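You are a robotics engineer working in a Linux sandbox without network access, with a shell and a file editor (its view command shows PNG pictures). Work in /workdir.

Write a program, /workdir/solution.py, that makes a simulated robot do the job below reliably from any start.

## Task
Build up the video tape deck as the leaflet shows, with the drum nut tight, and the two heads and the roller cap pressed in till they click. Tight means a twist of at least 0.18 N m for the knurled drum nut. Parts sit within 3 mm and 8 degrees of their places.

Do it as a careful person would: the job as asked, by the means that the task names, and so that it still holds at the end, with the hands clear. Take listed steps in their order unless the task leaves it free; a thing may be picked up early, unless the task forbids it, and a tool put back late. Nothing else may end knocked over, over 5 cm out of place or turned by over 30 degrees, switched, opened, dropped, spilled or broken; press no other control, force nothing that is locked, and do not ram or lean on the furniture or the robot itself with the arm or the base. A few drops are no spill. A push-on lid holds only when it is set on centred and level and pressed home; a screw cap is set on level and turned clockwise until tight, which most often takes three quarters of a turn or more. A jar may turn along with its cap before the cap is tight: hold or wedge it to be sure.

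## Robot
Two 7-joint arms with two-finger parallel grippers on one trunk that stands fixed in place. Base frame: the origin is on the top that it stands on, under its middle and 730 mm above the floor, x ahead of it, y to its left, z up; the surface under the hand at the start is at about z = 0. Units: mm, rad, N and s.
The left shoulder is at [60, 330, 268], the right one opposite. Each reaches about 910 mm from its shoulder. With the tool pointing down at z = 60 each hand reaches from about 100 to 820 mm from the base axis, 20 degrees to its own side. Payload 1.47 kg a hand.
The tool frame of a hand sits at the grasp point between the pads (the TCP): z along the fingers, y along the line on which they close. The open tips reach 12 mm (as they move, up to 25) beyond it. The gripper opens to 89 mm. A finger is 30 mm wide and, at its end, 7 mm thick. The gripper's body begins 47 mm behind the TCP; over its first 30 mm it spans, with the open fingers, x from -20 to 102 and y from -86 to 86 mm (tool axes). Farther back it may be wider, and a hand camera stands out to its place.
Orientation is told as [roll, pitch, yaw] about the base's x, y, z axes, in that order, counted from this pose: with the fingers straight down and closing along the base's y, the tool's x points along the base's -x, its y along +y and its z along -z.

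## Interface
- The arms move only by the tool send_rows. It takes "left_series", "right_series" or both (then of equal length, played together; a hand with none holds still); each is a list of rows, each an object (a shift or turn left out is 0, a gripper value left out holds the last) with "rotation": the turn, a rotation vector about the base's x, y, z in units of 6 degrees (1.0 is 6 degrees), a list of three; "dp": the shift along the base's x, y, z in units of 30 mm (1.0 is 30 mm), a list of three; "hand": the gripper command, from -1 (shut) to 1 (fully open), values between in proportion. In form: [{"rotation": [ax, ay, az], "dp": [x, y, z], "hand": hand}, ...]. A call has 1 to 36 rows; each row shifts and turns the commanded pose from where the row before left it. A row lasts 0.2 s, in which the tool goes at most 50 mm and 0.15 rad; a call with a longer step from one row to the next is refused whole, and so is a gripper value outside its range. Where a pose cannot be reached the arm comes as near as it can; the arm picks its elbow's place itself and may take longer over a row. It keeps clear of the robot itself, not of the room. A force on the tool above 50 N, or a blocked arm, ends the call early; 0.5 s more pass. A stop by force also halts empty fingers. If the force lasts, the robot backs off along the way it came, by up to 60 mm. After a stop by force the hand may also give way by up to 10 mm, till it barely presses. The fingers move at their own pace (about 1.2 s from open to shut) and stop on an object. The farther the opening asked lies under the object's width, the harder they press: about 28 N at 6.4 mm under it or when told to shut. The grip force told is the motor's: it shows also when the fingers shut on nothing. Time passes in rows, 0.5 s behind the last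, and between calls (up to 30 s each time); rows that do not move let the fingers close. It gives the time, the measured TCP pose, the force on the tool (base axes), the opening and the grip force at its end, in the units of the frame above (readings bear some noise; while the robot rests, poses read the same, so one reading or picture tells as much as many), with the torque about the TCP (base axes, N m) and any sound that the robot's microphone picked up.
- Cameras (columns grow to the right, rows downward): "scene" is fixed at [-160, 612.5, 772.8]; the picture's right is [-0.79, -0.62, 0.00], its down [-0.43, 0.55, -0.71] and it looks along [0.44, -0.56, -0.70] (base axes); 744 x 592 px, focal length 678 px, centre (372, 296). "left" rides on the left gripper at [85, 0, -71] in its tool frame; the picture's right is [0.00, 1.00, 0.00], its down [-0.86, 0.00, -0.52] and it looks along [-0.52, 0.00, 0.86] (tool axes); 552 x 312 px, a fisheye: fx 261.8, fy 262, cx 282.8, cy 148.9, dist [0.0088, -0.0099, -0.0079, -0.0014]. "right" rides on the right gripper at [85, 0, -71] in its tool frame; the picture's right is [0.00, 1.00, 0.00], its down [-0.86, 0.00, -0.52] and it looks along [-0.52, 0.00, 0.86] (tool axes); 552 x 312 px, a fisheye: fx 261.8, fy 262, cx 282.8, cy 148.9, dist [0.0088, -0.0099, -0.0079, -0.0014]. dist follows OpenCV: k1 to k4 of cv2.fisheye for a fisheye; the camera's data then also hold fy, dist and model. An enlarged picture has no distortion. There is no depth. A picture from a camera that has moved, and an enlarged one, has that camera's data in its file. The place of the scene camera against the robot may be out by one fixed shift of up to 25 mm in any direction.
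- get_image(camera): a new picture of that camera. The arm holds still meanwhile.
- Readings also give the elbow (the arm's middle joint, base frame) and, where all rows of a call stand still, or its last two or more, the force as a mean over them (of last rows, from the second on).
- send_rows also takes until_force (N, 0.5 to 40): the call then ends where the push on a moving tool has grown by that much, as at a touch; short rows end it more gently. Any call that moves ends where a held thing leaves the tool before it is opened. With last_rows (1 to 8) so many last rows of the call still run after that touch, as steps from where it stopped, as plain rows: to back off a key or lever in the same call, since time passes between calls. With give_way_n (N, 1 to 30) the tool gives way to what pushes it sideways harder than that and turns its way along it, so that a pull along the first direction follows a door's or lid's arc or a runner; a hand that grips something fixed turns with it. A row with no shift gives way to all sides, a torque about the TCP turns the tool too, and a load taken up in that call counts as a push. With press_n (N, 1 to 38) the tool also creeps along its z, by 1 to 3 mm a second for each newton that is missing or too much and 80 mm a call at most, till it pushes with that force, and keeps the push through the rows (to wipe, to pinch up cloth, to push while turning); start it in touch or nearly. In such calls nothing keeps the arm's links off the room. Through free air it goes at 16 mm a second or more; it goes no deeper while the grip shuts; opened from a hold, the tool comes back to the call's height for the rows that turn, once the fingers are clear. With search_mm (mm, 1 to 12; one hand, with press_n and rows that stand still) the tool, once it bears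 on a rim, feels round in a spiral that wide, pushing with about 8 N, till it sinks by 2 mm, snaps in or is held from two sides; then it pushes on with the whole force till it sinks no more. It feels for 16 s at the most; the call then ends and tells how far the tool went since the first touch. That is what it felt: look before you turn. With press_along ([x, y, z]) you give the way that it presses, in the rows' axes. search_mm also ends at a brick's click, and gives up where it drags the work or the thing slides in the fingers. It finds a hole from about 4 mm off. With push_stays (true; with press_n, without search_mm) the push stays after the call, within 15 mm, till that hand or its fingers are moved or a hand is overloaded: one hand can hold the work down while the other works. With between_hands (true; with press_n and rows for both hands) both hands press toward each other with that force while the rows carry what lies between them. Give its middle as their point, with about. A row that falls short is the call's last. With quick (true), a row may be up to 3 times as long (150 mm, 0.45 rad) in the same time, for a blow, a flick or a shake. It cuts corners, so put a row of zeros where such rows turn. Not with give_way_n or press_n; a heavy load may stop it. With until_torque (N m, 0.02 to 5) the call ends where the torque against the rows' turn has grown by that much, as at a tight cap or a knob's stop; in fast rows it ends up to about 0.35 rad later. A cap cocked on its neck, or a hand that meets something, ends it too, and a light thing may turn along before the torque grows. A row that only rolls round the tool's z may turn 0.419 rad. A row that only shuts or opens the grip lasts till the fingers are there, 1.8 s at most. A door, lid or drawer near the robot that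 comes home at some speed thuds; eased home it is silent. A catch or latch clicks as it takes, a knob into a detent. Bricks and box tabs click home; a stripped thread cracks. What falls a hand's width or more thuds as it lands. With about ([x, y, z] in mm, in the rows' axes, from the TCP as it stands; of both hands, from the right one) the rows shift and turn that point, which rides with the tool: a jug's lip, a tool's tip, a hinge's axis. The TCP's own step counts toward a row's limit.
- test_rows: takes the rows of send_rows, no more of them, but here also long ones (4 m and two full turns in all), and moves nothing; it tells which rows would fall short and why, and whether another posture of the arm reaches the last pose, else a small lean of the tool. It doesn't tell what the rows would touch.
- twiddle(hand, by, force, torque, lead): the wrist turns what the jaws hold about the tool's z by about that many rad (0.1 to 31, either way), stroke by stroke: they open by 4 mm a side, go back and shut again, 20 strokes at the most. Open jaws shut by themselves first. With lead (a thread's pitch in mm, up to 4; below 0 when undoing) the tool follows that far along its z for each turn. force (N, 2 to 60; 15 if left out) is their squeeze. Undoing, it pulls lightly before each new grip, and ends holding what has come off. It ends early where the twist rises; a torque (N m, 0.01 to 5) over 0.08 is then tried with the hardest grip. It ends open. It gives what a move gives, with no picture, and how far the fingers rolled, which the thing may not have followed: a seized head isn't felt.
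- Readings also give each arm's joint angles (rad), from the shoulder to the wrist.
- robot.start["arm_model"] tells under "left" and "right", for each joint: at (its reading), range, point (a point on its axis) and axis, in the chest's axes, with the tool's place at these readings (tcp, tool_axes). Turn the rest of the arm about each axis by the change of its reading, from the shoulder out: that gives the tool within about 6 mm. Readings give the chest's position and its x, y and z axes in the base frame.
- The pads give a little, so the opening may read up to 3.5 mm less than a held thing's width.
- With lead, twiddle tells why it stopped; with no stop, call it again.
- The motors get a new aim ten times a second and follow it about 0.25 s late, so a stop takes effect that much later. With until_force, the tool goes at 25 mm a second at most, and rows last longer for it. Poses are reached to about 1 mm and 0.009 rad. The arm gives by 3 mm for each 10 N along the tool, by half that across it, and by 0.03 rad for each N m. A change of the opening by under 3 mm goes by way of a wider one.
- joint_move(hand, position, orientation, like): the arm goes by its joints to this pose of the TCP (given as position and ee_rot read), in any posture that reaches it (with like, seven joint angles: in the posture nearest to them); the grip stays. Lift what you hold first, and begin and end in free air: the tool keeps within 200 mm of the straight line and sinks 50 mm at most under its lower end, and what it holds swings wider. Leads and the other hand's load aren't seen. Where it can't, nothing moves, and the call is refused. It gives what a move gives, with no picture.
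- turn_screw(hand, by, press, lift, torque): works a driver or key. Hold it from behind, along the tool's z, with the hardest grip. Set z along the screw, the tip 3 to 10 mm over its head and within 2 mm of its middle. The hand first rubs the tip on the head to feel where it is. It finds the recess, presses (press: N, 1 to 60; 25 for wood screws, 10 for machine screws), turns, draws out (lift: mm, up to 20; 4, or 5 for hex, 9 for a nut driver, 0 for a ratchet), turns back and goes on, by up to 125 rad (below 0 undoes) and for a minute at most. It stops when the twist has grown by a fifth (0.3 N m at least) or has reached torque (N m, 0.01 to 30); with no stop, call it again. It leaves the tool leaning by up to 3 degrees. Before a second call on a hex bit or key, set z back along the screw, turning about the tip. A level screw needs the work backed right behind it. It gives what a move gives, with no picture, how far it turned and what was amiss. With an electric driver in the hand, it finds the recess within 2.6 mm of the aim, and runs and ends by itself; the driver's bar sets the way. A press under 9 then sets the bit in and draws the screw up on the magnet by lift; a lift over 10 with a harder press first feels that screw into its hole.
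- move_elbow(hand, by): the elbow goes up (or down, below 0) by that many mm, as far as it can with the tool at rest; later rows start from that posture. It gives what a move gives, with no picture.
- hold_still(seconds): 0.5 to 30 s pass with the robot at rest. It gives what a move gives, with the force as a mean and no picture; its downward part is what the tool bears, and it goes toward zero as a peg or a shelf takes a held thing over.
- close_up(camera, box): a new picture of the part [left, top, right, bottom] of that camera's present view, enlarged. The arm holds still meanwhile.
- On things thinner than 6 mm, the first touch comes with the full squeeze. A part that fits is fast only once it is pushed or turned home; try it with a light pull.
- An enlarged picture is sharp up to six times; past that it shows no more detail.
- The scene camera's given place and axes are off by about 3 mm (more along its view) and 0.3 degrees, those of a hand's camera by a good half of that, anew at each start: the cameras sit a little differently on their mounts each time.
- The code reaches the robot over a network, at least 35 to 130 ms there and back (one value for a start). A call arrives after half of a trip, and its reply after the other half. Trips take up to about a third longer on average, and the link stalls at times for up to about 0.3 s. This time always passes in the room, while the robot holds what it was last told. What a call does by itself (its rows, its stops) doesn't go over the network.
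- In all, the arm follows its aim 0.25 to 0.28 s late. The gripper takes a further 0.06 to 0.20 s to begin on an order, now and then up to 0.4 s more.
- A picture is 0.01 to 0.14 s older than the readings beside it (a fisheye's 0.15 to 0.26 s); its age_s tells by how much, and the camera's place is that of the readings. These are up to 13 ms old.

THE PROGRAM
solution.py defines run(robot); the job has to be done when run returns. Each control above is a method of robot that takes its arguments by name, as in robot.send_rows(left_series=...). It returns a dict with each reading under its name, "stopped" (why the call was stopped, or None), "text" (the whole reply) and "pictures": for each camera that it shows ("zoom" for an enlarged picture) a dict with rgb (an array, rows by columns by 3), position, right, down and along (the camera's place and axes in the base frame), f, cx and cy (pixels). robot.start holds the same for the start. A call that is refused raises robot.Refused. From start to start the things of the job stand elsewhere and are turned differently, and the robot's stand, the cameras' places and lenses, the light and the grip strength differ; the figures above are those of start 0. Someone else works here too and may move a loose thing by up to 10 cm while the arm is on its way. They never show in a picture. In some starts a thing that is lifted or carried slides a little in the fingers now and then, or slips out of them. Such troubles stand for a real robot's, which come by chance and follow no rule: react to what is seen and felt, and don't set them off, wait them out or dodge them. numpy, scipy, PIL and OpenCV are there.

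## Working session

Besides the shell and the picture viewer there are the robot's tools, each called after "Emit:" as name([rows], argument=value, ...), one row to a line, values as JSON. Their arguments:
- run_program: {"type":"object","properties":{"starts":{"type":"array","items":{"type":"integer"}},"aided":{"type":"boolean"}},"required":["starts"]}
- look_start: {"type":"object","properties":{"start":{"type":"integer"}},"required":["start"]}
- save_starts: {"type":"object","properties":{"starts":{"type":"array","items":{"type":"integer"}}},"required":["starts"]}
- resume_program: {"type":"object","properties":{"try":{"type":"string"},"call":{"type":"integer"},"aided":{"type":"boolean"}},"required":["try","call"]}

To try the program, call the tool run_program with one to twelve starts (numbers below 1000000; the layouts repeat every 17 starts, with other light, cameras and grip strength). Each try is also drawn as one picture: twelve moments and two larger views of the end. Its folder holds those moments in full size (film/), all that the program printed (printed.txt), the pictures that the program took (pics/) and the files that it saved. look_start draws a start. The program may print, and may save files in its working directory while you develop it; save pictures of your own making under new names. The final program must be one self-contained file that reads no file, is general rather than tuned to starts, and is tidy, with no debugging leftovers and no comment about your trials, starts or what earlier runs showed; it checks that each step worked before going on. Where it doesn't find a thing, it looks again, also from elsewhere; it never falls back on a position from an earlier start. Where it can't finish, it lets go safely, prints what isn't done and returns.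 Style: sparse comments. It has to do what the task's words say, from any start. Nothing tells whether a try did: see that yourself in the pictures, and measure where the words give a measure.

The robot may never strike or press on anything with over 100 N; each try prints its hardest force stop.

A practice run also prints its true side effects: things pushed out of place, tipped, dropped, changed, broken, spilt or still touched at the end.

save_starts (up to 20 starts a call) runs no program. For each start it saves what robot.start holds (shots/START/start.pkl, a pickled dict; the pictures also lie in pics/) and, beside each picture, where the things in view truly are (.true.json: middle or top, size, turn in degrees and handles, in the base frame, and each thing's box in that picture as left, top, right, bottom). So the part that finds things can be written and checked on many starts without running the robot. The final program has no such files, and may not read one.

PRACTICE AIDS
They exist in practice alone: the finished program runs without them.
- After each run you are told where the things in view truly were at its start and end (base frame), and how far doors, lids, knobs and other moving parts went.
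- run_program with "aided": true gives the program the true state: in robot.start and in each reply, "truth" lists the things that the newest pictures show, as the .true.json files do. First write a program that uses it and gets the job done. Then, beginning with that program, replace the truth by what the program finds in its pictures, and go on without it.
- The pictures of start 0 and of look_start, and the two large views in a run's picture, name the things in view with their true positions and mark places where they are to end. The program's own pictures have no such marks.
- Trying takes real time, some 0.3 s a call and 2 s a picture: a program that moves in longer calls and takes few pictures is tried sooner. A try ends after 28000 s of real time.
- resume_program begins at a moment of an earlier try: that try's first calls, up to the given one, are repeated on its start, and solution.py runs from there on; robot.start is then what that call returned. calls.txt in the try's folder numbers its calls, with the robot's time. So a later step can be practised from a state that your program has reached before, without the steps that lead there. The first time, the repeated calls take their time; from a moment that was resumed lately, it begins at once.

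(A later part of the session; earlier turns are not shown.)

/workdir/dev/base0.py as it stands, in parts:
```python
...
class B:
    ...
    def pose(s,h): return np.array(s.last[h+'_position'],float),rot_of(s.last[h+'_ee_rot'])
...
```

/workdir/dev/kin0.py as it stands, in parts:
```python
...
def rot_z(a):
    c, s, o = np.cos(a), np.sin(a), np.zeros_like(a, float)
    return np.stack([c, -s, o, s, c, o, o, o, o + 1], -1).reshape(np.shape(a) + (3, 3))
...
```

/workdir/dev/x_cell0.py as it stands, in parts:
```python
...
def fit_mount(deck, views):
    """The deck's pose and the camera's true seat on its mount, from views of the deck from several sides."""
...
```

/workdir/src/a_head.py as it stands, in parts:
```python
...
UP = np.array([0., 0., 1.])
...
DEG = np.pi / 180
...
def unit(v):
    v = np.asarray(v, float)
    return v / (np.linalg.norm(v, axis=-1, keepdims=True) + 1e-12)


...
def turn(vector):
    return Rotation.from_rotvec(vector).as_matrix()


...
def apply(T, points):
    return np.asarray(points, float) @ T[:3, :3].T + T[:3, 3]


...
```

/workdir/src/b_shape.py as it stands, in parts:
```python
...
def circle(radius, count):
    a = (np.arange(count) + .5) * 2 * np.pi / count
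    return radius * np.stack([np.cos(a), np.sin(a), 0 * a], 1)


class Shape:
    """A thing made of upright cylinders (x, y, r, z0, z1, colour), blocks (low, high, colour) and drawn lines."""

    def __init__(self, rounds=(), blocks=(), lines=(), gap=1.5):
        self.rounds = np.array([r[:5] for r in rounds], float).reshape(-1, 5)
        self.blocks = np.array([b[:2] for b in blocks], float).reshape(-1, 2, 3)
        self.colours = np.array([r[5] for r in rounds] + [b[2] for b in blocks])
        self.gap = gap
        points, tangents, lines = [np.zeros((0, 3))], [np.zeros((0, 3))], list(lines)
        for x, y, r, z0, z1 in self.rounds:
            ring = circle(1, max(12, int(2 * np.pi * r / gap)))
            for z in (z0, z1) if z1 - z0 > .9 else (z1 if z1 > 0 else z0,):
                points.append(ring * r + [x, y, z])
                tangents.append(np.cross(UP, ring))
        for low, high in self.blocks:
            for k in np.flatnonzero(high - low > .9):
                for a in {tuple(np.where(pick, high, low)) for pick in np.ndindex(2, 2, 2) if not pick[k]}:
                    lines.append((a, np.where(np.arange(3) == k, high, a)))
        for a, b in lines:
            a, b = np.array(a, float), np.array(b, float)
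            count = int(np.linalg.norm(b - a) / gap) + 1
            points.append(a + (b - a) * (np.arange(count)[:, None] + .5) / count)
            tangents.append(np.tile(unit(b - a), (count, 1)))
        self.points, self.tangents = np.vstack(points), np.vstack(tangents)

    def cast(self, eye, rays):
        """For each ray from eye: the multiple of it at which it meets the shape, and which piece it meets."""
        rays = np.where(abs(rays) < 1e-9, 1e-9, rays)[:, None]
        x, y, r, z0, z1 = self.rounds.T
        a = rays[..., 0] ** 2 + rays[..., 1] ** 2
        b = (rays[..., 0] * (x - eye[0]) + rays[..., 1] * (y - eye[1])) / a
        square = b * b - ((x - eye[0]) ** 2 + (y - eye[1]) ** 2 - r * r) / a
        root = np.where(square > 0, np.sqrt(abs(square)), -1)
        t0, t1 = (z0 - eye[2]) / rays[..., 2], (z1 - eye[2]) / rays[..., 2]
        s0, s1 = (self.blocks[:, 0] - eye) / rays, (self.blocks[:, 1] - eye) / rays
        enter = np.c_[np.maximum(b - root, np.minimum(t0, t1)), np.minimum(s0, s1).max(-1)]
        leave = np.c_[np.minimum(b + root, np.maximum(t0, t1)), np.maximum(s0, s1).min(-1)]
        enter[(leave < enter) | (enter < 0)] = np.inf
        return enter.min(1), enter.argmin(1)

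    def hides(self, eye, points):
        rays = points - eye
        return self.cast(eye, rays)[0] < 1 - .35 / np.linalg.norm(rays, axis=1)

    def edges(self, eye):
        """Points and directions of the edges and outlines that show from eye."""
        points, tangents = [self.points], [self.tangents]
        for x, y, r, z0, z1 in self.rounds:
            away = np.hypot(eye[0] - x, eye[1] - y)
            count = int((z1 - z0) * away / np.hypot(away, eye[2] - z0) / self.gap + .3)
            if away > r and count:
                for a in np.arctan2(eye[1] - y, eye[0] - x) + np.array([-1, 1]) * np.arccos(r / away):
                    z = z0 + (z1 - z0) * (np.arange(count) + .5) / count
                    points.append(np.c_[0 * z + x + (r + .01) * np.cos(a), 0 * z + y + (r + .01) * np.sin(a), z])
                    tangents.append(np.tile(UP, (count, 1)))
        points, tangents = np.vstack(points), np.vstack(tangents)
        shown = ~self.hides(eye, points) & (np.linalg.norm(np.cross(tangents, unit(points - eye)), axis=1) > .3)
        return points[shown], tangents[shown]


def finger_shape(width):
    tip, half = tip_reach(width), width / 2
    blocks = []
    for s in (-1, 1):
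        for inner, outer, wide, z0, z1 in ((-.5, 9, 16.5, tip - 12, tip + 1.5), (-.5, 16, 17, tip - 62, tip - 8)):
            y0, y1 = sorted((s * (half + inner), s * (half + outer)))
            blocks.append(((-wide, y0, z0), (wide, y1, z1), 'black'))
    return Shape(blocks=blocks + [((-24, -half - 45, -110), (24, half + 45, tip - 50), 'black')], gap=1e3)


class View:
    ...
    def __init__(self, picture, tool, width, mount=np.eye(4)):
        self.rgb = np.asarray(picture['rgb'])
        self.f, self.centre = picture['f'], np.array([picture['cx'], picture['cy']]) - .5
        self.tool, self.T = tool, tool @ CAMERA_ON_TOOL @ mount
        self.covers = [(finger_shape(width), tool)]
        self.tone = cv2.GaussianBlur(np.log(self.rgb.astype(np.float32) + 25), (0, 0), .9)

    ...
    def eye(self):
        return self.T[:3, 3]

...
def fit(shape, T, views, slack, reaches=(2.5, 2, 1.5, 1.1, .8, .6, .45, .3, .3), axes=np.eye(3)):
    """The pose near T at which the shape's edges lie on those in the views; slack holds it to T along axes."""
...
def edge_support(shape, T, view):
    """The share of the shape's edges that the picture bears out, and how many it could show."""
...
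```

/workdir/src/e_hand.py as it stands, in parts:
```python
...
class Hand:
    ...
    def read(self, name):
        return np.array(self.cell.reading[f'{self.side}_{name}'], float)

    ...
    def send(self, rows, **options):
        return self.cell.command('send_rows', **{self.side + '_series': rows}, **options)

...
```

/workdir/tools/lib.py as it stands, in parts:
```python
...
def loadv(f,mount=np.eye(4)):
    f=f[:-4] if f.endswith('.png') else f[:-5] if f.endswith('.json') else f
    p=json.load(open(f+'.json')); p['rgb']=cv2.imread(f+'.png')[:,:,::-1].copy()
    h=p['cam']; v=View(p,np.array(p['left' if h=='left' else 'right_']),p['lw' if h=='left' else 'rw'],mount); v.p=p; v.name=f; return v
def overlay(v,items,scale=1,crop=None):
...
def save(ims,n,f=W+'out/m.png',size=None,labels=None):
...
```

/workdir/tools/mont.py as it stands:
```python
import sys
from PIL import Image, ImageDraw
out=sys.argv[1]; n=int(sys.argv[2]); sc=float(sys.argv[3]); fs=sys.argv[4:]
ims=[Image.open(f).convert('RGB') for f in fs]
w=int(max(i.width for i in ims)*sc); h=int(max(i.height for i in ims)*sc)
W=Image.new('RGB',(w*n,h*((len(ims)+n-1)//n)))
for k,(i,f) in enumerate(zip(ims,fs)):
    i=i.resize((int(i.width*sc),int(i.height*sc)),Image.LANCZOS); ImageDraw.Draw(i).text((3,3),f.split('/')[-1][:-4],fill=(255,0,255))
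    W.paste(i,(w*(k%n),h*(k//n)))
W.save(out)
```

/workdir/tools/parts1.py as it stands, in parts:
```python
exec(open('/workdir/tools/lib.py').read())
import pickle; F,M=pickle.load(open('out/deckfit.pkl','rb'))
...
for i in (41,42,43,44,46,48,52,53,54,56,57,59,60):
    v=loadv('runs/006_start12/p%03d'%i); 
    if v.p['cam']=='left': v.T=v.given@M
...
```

```bash
cd /workdir; sed -n '/===== sound/,$p' runs/009_start9/log.txt | grep -v " p0" | sed 's/the force on the tool changed by as much as was asked.*got/FORCE/; s/send_rows //; s/_series//; s/np.float64//g; s/position=\[[^]]*\]//' | cut -c1-520 | awk '/===== lower/{s=1} /===== drum nut/{s=0} !s || /off seat|width|held/' | head -120
```

```text
===== sound head
  #36 65s joint_move hand=left  -> [430.7, 234.1, 157.5] F[-0.6, -0.5, -0.3] M[0.02, -0.04, -0.01] w88.6 g0 
  #37 67s left=2 -> [431.1, 234.1, 158.2] F[-0.5, -0.7, 0.8] M[-0.02, 0.01, -0.01] w34.1 g0 
  #40 70s left=5 -> [430.8, 234.0, 76.4] F[0.8, 0.2, -0.7] M[-0.02, 0.02, 0.0] w34.1 g0 
fit [ 0.35 -0.39 -1.74  0.03 -0.83 -0.6 ] ((0.6512127731576852), 132)
  #43 73s left=8 until_force=6 -> [432.3, 233.9, 45.5] F[0.7, -0.1, 0.8] M[0.0, 0.03, 0.0] w34.1 g0 
  #44 74s left=1 -> [431.3, 234.4, 46.6] F[-0.2, -0.5, -0.5] M[0.02, 0.02, 0.02] w34.1 g0 
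  #45 75s left=1 -> [431.3, 234.4, 46.5] F[-0.9, 0.6, 0.3] M[0.0, 0.0, 0.0] w34.1 g0 
  #46 76s left=1 -> [431.4, 235.4, 46.1] F[-0.9, 0.6, 0.5] M[0.0, 0.03, -0.04] w34.1 g0 
  #47 77s left=2 -> [432.6, 235.2, 46.1] F[-0.1, -0.4, 0.3] M[0.01, 0.0, -0.01] w18.1 g22 
width 18.0 18.1
  #48 80s left=11 -> [431.3, 235.0, 167.0] F[-0.3, 0.5, -0.2] M[0.02, -0.02, -0.01] w18.1 g22 
  #49 82s joint_move hand=left  -> [400.9, 53.1, 149.3] F[0.2, -0.6, 0.2] M[0.06, -0.02, 0.02] w18.1 g22 
held [ 1.34  0.06 -0.32  0.02 -1.28 -0.08] ((0.4761793362529571), 55) deck [-0.56  0.25  0.36 -0.01 -0.02  0.03] ((0.6345890214107891), 470)
  #52 85s left=6 -> [401.2, 54.7, 88.2] F[0.6, 0.2, -0.5] M[0.01, -0.03, 0.03] w18.1 g22 
held [ 0.25 -0.05 -0.39  0.03  0.14  0.01] ((0.7589011810116886), 55) deck [-0.12 -0.    0.07  0.    0.    0.1 ] ((0.6377555214677272), 213)
  #55 88s left=1 -> [398.7, 53.5, 85.2] F[0.5, 0.2, 0.2] M[0.05, 0.0, -0.01] w18.1 g22 
  #56 88s left=1 -> [400.3, 54.1, 85.8] F[-0.6, 0.5, -0.3] M[0.01, 0.01, -0.02] w18.1 g22 
  #57 89s left=1 -> [399.2, 54.4, 85.9] F[0.0, -0.1, -0.2] M[0.02, -0.01, -0.02] w18.1 g22 
  #58 91s left=13 until_force=6 -> [398.2, 54.4, 83.5] F[-0.2, 0.4, 0.2] M[-0.02, 0.04, 0.0] w18.1 g22 stopped in row 7 (left hand): FORCE
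off seat [-1.17  0.2   9.96]
  #59 94s left=10 press_n=25 -> [401.8, 53.8, 68.5] F[3.5, -0.7, 18.2] M[0.02, -0.06, 0.03] w18.1 g22 
off seat [ 2.43 -0.4  -5.04] {'stopped': None, 'time': 93.8, 'chest position': [-0.1, -0.2, 268.0], 'chest axes': [[1.0, 0.0, 0.0003], [0.0, 1.0, 0.0], [-0.0003, 0.0, 1.0]], 'pictures': {}}
  #60 96s left=2 -> [401.7, 53.7, 68.5] F[0.6, -0.2, -0.7] M[0.02, 0.03, -0.01] w29.9 g0 
  #61 98s left=6 -> [397.7, 54.7, 126.0] F[0.1, 0.1, -0.6] M[0.01, 0.02, 0.05] w29.9 g0 
===== erase head
  #64 102s joint_move hand=left  -> [412.0, -131.4, 606.6] F[-1.0, 0.8, -0.1] M[-0.04, -0.01, -0.02] w29.9 g0 
  #65 104s joint_move hand=left  -> [228.2, 231.0, 968.0] F[1.2, -0.5, -0.1] M[-0.03, -0.03, 0.0] w29.9 g0 
  #66 106s joint_move hand=left  -> [116.2, 594.6, 785.8] F[-0.4, 0.1, -0.3] M[-0.03, 0.0, 0.02] w29.9 g0 
  #67 108s joint_move hand=left  -> [439.3, 254.2, 592.4] F[0.8, 0.4, 0.8] M[-0.02, 0.01, 0.03] w29.9 g0 
  #68 110s joint_move hand=left  -> [211.3, 386.3, 158.0] F[0.1, 0.8, -0.5] M[0.02, -0.03, 0.03] w29.9 g0 
  #69 111s left=2 -> [212.1, 387.6, 158.2] F[-0.4, -0.2, -0.6] M[-0.02, -0.01, -0.01] w33.9 g0 
  #72 114s left=5 -> [212.7, 387.9, 75.3] F[0.4, 0.9, 0.1] M[-0.03, -0.01, 0.03] w33.9 g0 
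fit [-0.23 -0.11 -1.85 -0.42  0.59 -0.08] ((0.6733878956282489), 112)
  #75 118s left=8 until_force=6 -> [213.3, 385.7, 46.9] F[0.1, -0.4, -0.2] M[0.01, 0.01, 0.01] w33.9 g0 
  #76 119s left=1 -> [210.8, 386.8, 45.9] F[-0.3, -0.5, 0.1] M[0.01, -0.03, -0.02] w33.9 g0 
  #77 120s left=1 -> [211.3, 387.1, 45.7] F[-0.4, 0.4, -0.2] M[-0.03, -0.03, -0.02] w33.9 g0 
  #78 120s left=1 -> [212.6, 386.6, 46.8] F[0.0, 0.1, -0.3] M[-0.02, 0.01, -0.01] w33.9 g0 
  #79 122s left=2 -> [212.5, 386.7, 46.7] F[0.3, -0.8, -0.4] M[0.02, -0.03, -0.03] w18.0 g22 
width 18.0 18.0
  #80 124s left=10 -> [212.3, 386.1, 166.9] F[0.3, 0.1, 0.4] M[0.01, 0.0, -0.01] w18.0 g22 
  #81 127s joint_move hand=left  -> [410.5, 289.7, 329.5] F[-0.6, -1.0, -0.9] M[0.0, -0.04, 0.01] w18.0 g22 
  #82 129s joint_move hand=left  -> [241.9, 76.0, 150.1] F[0.0, 0.5, 0.4] M[-0.01, 0.02, 0.04] w18.0 g22 
held [-1.55 -0.03 -0.56  0.    0.01 -0.02] ((0.5830887444841524), 54) deck [ 1.1  -0.7  -0.15 -0.   -0.   -0.18] ((0.6829934326139819), 419)
  #85 132s left=6 -> [246.0, 75.8, 88.8] F[0.3, -0.3, 0.4] M[-0.03, -0.01, 0.01] w18.0 g22 
held [-0.5  -0.2  -0.92  0.03 -0.85 -0.1 ] ((0.7163985476912031), 55) deck [-0.29 -0.49 -0.22 -0.   -0.01 -0.27] ((0.6972044637720048), 190)
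  #88 134s left=1 -> [245.9, 74.9, 87.3] F[-0.4, 0.2, 1.2] M[0.02, 0.03, -0.01] w18.0 g22 
  #89 135s left=1 -> [246.8, 75.1, 87.6] F[0.7, -0.4, -0.7] M[-0.01, 0.03, -0.01] w18.0 g22 
  #90 136s left=1 -> [247.0, 76.3, 88.4] F[0.1, -0.3, -0.4] M[-0.01, -0.02, -0.01] w18.0 g22 
  #91 138s left=14 until_force=6 -> [246.3, 75.2, 80.7] F[0.2, 0.7, 1.3] M[0.05, -0.03, 0.01] w18.0 g22 stopped in row 9 (left hand): FORCE
off seat [-0.08 -0.22  5.61]
  #92 141s left=10 press_n=25 -> [245.0, 75.0, 76.7] F[-3.1, 4.7, 21.0] M[0.1, -0.04, -0.02] w18.0 g22 
off seat [-1.38 -0.42  1.61] {'stopped': None, 'time': 141.0, 'chest position': [-0.0, -0.2, 268.0], 'chest axes': [[1.0, 0.0, 0.0002], [0.0, 1.0, 0.0001], [-0.0002, -0.0001, 1.0]], 'pictures': {}}
  #93 143s left=2 -> [244.9, 75.2, 77.0] F[0.0, 0.8, 0.2] M[0.0, 0.04, 0.0] w30.3 g0 
  #94 145s left=6 -> [245.2, 76.0, 136.0] F[0.5, 0.3, -0.1] M[-0.01, -0.03, 0.01] w30.3 g0 
width 58.0 57.8
held [ 0.21 -0.05 -0.03 -0.5  -0.7   0.  ] ((0.7943104710283811), 220) deck [ 0.2   0.68 -0.06 -0.    0.01  0.19] ((0.6123912723222763), 394)
held [-0.18  0.1   0.11  0.06  0.15 -0.  ] ((0.8230381351874143), 221) deck [-0.18  0.13 -0.2  -0.01  0.    0.05] ((0.6830049787933691), 129)
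off seat [-0.54  0.49  0.69]
width 58.0 57.8
held [-0.25  0.08 -0.83  0.33  0.28 -0.  ] ((0.7348121899756604), 240) deck [ 0.17  0.06  0.08 -0.01  0.01  0.04] ((0.6108798552943605), 327)
held [ 0.01  0.   -0.01  0.02  0.03 -0.  ] ((0.7847112511306998), 240) deck [-0.02 -0.35 -0.14 -0.    0.01 -0.02] ((0.7515509362154692), 73)
off seat [0.47 0.3  0.84]
===== drum nut
  #157 238s joint_move hand=left  -> [440.8, -53.3, 206.0] F[0.1, -0.5, -0.1] M[-0.02, 0.0, 0.02] w70.6 g0 
  #158 241s joint_move hand=left  -> [325.8, 224.2, 147.9] F[0.3, -0.2, -0.3] M[0.02, 0.01, 0.03] w70.6 g0 
  #159 242s left=2 -> [325.9, 224.2, 147.9] F[0.7, 1.0, 0.2] M[-0.02, -0.01, 0.01] w42.4 g0 
  #162 245s left=5 -> [324.8, 224.1, 58.9] F[-0.5, 0.3, 0.0] M[0.02, 0.04, 0.01] w42.4 g0 
fit [-0.27 -0.41 -0.51  0.4   0.22  0.03] ((0.5056248075502274), 113)
  #165 248s left=6 until_force=6 -> [326.9, 223.8, 37.5] F[0.7, -0.3, 0.2] M[-0.01, -0.01, 0.01] w42.4 g0 
  #166 249s left=1 -> [325.0, 224.6, 36.8] F[0.8, 1.4, 1.0] M[0.03, -0.02, -0.02] w42.4 g0 
  #167 250s left=1 -> [325.3, 223.5, 37.9] F[0.4, -1.0, -0.9] M[-0.02, -0.01, 0.0] w42.4 g0 
  #168 251s left=1 -> [325.7, 224.6, 36.7] F[-0.6, -0.2, 0.6] M[-0.01, -0.01, 0.01] w42.4 g0 
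  #169 252s left=2 -> [325.9, 224.5, 36.1] F[0.5, 0.0, -0.3] M[0.01, 0.01, 0.0] w27.1 g22 
width 26.0 27.1
  #170 255s left=11 -> [325.8, 225.8, 157.3] F[-0.5, -0.2, -0.5] M[0.02, -0.02, 0.03] w27.1 g22 
  #171 257s joint_move hand=left  -> [324.4, 43.2, 138.0] F[0.0, -0.6, -0.8] M[0.0, -0.02, -0.02] w27.1 g22 
held [-0.06  0.49  0.01  0.34 -0.03 -0.  ] ((0.49023631478120494), 102) deck [-0.48  0.99  0.12  0.01 -0.01  0.02] ((0.6464293538856443), 627)
  #174 260s left=2 -> [323.6, 44.9, 117.5] F[-0.2, -0.4, -0.2] M[0.02, -0.03, -0.03] w27.1 g22 
held [ 0.04 -0.13  0.14  0.17  0.04 -0.  ] ((0.4533298734773901), 109) deck [-0.44 -0.16  0.1   0.01  0.    0.07] ((0.6502084280523042), 303)
  #177 262s left=1 -> [323.9, 43.5, 114.5] F[0.8, 0.1, -0.1] M[-0.02, 0.0, 0.0] w27.1 g22 
  #178 262s left=1 -> [323.0, 44.9, 113.0] F[0.1, -1.0, -1.2] M[-0.03, 0.05, 0.01] w27.1 g22 
  #179 263s left=1 -> [323.0, 43.9, 114.8] F[0.2, -0.9, 0.3] M[0.01, -0.02, 0.02] w27.1 g22 
  #180 265s left=14 until_force=6 -> [323.7, 44.0, 108.6] F[0.5, 0.7, 0.4] M[-0.02, -0.03, 0.0] w27.1 g22 stopped in row 6 (left hand): FORCE
off seat [ 0.26 -0.33  7.54]
  #181 307s twiddle hand=left by=12 force=25 torque=0.28 lead=1.25 -> [323.9, 43.7, 106.4] F[0.4, -0.2, -0.8] M[-0.01, -0.01, -0.02] w41.0 g0 fingers rolled: 12.008 | strokes: 5
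off seat [ 0.46 -0.63  5.34] [-0.04  0.14  0.12  0.04 -0.14 -0.1  -2.46] {'stopped': None, 'time': 307.4, 'chest position': [-0.0, -0.2, 268.0], 'chest axes': [[1.0, 0.0, 0.0], [0.0, 1.0, 0.0], [0.0, 0.0, 1.0]], 'fingers rolled': 12.008, 'strokes': 5, 'pictures': {}}
  #182 359s twiddle hand=left by=12 force=25 torque=0.28 lead=1.25 -> [323.4, 43.9, 105.3] F[-0.1, -0.6, -0.4] M[-0.02, -0.01, -0.01] w40.7 g0 fingers rolled: 12.008 | strokes: 5
off seat [-0.04 -0.43  4.24] [ 0.06 -0.17 -0.14 -0.02  0.15  0.13  0.45] {'stopped': None, 'time': 358.6, 'chest position': [-0.0, -0.2, 268.0], 'chest axes': [[1.0, 0.0, 0.0], [0.0, 1.0, 0.0], [0.0, 0.0, 1.0]], 'fingers rolled': 12.008, 'strokes': 5, 'pictures': {}}
  #183 410s twiddle hand=left by=12 force=25 torque=0.28 lead=1.25 -> [323.2, 43.7, 103.8] F[-0.2, -0.5, 0.2] M[0.01, 0.04, 0.01] w40.2 g0 fingers rolled: 12.008 | strokes: 6
off seat [-0.24 -0.63  2.74] [ 0.08 -0.12 -0.15 -0.02  0.13  0.08  0.45] {'stopped': None, 'time': 409.8, 'chest position': [-0.0, -0.2, 268.0], 'chest axes': [[1.0, 0.0, 0.0], [0.0, 1.0, 0.0], [0.0, 0.0, 1.0]], 'fingers rolled': 12.008, 'strokes': 6, 'pictures': {}}
  #184 411s left=2 -> [323.3, 43.7, 103.8] F[-0.9, 0.2, 0.1] M[0.03, -0.04, 0.01] w38.2 g0 
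  #185 413s left=4 -> [323.5, 44.1, 141.7] F[-0.4, -0.2, 0.0] M[0.0, 0.03, 0.0] w38.2 g0 
===== pinch roller
  #188 416s joint_move hand=left  -> [452.6, -162.3, 273.0] F[-0.3, -0.8, -0.5] M[-0.02, 0.0, 0.01] w38.2 g0 
  #189 418s joint_move hand=left  -> [588.0, 224.7, 735.1] F[-0.4, 0.0, 0.0] M[0.0, 0.03, 0.02] w38.2 g0 
  #190 420s joint_move hand=left  -> [299.0, 350.3, 520.2] F[0.3, 0.8, 0.0] M[0.04, -0.01, 0.02] w38.2 g0 
  #191 423s joint_move hand=right  -> [613.1, -170.2, 589.1] F[0.6, 0.4, -0.4] M[0.0, -0.03, -0.02] w88.8 g0 
  #192 426s joint_move hand=right  -> [337.5, -167.3, 141.2] F[0.2, 0.3, -0.9] M[-0.01, -0.01, 0.0] w88.8 g0 
  #193 428s right=2 -> [337.8, -167.2, 141.2] F[0.1, -0.1, -0.6] M[-0.02, -0.01, 0.01] w37.6 g0 
  #196 431s right=5 -> [338.9, -166.1, 59.6] F[0.5, 0.0, 0.0] M[0.0, 0.01, -0.03] w37.6 g0 
fit [ 0.15 -0.93  1.27  0.6   0.64 -0.02] ((0.7323205570946111), 131)
  #199 434s right=7 until_force=6 -> [339.5, -167.0, 33.0] F[0.5, 1.7, 5.2] M[-0.12, -0.08, 0.02] w38.1 g0 
  #200 435s right=1 -> [339.0, -166.9, 32.9] F[0.9, -1.5, 8.5] M[-0.24, -0.09, 0.02] w38.4 g1 
  #201 436s right=1 -> [339.3, -166.7, 32.7] F[0.8, -1.2, 11.0] M[-0.33, -0.15, 0.03] w39.1 g2 
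  #202 436s right=1 -> [339.1, -166.8, 32.9] F[1.9, -0.5, 11.6] M[-0.32, -0.18, -0.03] w39.1 g2 
  #203 438s right=2 -> [338.9, -166.2, 34.2] F[1.2, -1.1, 14.8] M[-0.34, -0.12, 0.05] w22.2 g22 
width 21.4 22.2
  #204 441s right=10 -> [337.9, -166.9, 150.5] F[-0.9, -1.0, -0.4] M[0.0, 0.02, -0.02] w22.2 g21 
   REFUSED joint_move {'hand': 'right', 'position': [527.54, 81.05, 391.73]} it found no way there; nothing moved
   REFUSED joint_move {'hand': 'right', 'position': [453.81, 131.64, 252.06]} it found no way there; nothing moved
   REFUSED joint_move {'hand': 'right', 'position': [528.32, 77.46, 395.32]} it found no way there; nothing moved
  #205 443s joint_move hand=right  -> [486.9, -8.5, 188.4] F[0.0, -0.5, -0.1] M[0.04, -0.01, -0.02] w22.2 g22 
  #206 445s joint_move hand=right  -> [451.4, 36.8, 141.3] F[-0.4, 0.1, 0.4] M[-0.01, 0.0, -0.01] w22.2 g22 
held [-0.37  0.32 -1.33  1.3   0.41 -0.01] ((0.6392319555547432), 121) deck [ 0.13 -0.21  0.26  0.01 -0.    0.13] ((0.6898959149307874), 379)
  #209 447s right=3 -> [451.5, 37.1, 109.3] F[-0.2, 0.5, -0.4] M[0.01, 0.02, 0.01] w22.2 g21 
held [-0.21  0.41 -0.63 -0.29 -0.27  0.  ] ((0.7149497937883347), 121) deck [ 0.19 -0.31  0.26  0.01 -0.    0.13] ((0.6661511219092705), 236)
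  #212 450s right=1 -> [451.2, 36.9, 106.5] F[0.5, 0.1, -0.5] M[0.0, 0.0, 0.02] w22.2 g22 
  #213 450s right=1 -> [450.2, 36.0, 106.7] F[-0.2, -0.9, -0.6] M[-0.02, 0.04, -0.03] w22.2 g22 
  #214 451s right=1 -> [449.8, 36.1, 107.0] F[-0.4, 0.6, 0.1] M[-0.03, 0.02, 0.01] w22.2 g22 
```

```bash
cd /workdir; grep " p0\|=====" runs/009_start9/log.txt | tr '\n' ' ' | cut -c1-900; python3 tools/mont.py out/m.png 4 .72 runs/009_start9/p0{09,11,12,14,16,17}.png runs/009_start9/p03{1,2}.png
```

```text
  #6 p000 right   #11 p001 right   #15 p002 right   #20 p003 right   #24 p004 left   #27 p005 left   #31 p006 left   #35 p007 left ===== sound head   #39 p008 left   #42 p009 left   #51 p010 left   #54 p011 left   #63 p012 left ===== erase head   #71 p013 left   #74 p014 left   #84 p015 left   #87 p016 left   #96 p017 left ===== lower drum   #101 p018 left   #104 p019 left   #113 p020 left   #116 p021 left   #125 p022 left ===== head drum   #132 p023 left   #135 p024 left   #145 p025 left   #148 p026 left   #156 p027 left ===== drum nut   #161 p028 left   #164 p029 left   #173 p030 left   #176 p031 left   #187 p032 left ===== pinch roller   #195 p033 right   #198 p034 right   #208 p035 right   #211 p036 right   #220 p037 right ===== roller cap 
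```

View /workdir/out/m.png

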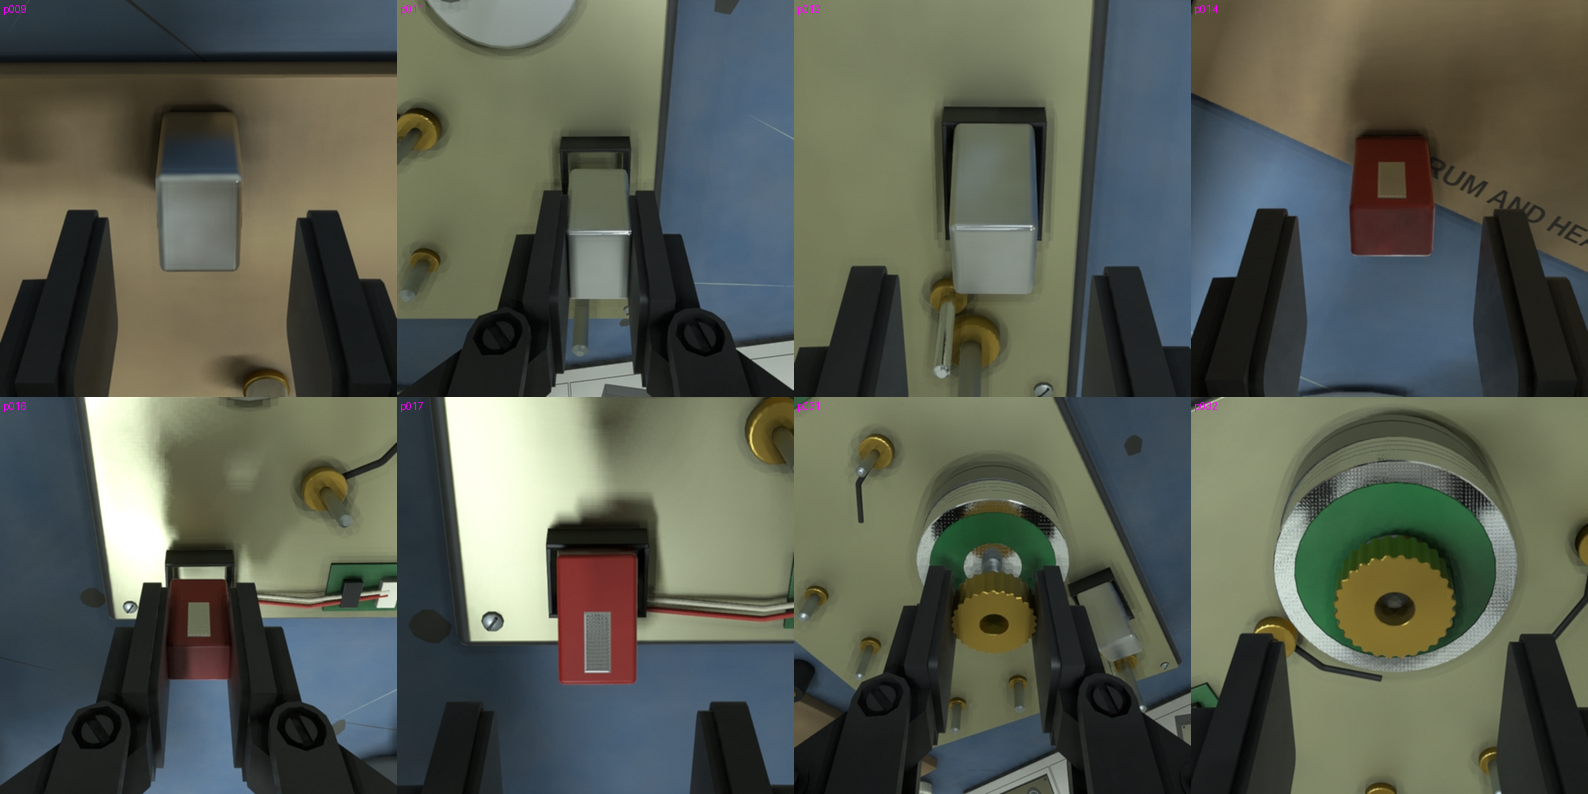

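```bash
cd /workdir; python3 - <<'E'
s=open('src/b_shape.py').read()
s=s.replace("def __init__(self, rounds=(), blocks=(), lines=(), gap=1.5):","def __init__(self, rounds=(), blocks=(), gap=1.5, bevel=0.):")
a=s.index("        self.gap = gap"); b=s.index("    def cast(")
s=s[:a]+'''        self.gap, self.bevel = gap, bevel
        edges = []
        for x, y, r, z0, z1 in self.rounds:
            ring = circle(1, max(12, int(2 * np.pi * r / gap)))
            for z in (z0, z1) if z1 - z0 > .9 else (z1 if z1 > 0 else z0,):
                edges.append((ring * r + [x, y, z], np.cross(UP, ring), 0 * ring))
        for low, high in self.blocks:
            solid = (high - low).min() > .9
            for k in np.flatnonzero(high - low > .9):
                along, count = np.eye(3)[k], int((high - low)[k] / gap) + 1
                for corner in np.array([c for c in np.ndindex(2, 2, 2) if not c[k] and not (c * (high - low < .9)).any()]):
                    steps = np.linspace(.5 + solid * bevel, (high - low)[k] - .5 - solid * bevel, count)[:, None]
                    outward = solid * (2 * corner - 1) * (1 - along)
                    edges.append((np.where(corner, high, low) + steps * along, along + 0 * steps, outward + 0 * steps))
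        self.points, self.tangents, self.outward = (np.vstack(e) for e in zip(*edges))

'''+s[b:]
a=s.index("        points, tangents = np.vstack(points), np.vstack(tangents)\n        shown"); b=s.index("def finger_shape")
s=s[:a]+'''        points, tangents = np.vstack(points), np.vstack(tangents)
        aside = np.cross(tangents, unit(points - eye))
        shown = ~self.hides(eye, points) & (np.linalg.norm(aside, axis=1) > .3)
        if self.bevel:
            facing = (unit(aside) * self.outward).sum(1, keepdims=True)
            crest = np.where(abs(facing) > 1, unit(aside) * np.sign(facing), unit(self.outward))
            points = points + self.bevel * (crest - self.outward)
        return points[shown], tangents[shown]


'''+s[b:]
open('src/b_shape.py','w').write(s)
E
cat > tools/heads1.py <<'E'
exec(open('/workdir/tools/lib.py').read())
M9=pose([-0.22,0.53,1.86],turn(np.array([-0.09,-0.06,-0.13])*DEG))
exec(open('dev/x_cell0.py').read())
V=[loadv('runs/006_start12/p%03d'%i) for i in (1,9,17,25,33)]; D,M12=fit_mount(pose((380,11,0),rot_z(-92*DEG)),V); print(D[:3,3],M12[:3,3])
sets={'sound':(13,9,[(['009_start9/p008','009_start9/p009'],M9,pose((431,234,9),rot_z(87*DEG)))]),
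'erase':(7,9,[(['009_start9/p013','009_start9/p014'],M9,pose((212,387,9),rot_z(25*DEG))),(['006_start12/p045','006_start12/p046'],M12,pose((236,296,9),rot_z(104*DEG)))])}
ims=[]
for k,(a,b,S) in sets.items():
    S=[([loadv('runs/'+f,M) for f in fs],T) for fs,M,T in S]; R=[]
    for h in (29,30,31):
      for bev in (0,.5,1,1.5,2):
        sh=Shape(blocks=[((-a,-b,0),(a,b,h),'a')],gap=1,bevel=bev); sc=[];dz=[]
        for V,T in S:
            T1=fit(sh,T,V,[2,2,.05,.002,.002,.05]); sc+=[edge_support(sh,T1,v)[0] for v in V]; dz.append(fit(sh,T1,V,[2,2,5,.002,.002,.05])[2,3]-9)
        R.append((np.mean(sc),h,bev,*dz,*T1[:2,3]))
    R.sort(reverse=True); print(k); print(np.array(R[:5]))
    sh=Shape(blocks=[((-a,-b,0),(a,b,R[0][1]),'a')],gap=1,bevel=R[0][2])
    for V,T in S:
        T1=fit(sh,T,V,[2,2,.05,.002,.002,.05]); ims+=[overlay(v,[(sh,T1)],2,(apply(T1,[0,0,15]),48)) for v in V]
save(ims,6,size=280)
E
python3 tools/heads1.py
```

```text
[380.22  10.97   0.  ] [ 1.04 -2.17 -1.75]
sound
[[  0.7   29.     1.5    0.46 431.38 233.63]
 [  0.69  29.     1.    -0.2  431.38 233.66]
 [  0.69  29.     2.     1.05 431.38 233.42]
 [  0.67  30.     2.    -0.1  431.35 233.01]
 [  0.65  30.     1.5   -0.84 431.37 233.46]]
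erase
[[  0.74  30.     1.    -1.5    0.04 235.32 297.56]
 [  0.73  30.     1.5   -0.96   0.41 235.29 297.54]
 [  0.73  29.     1.    -0.44   0.69 235.33 297.67]
 [  0.73  31.     1.5   -1.73  -0.39 235.32 297.31]
 [  0.72  31.     2.    -0.93  -0.19 235.35 297.22]]
```

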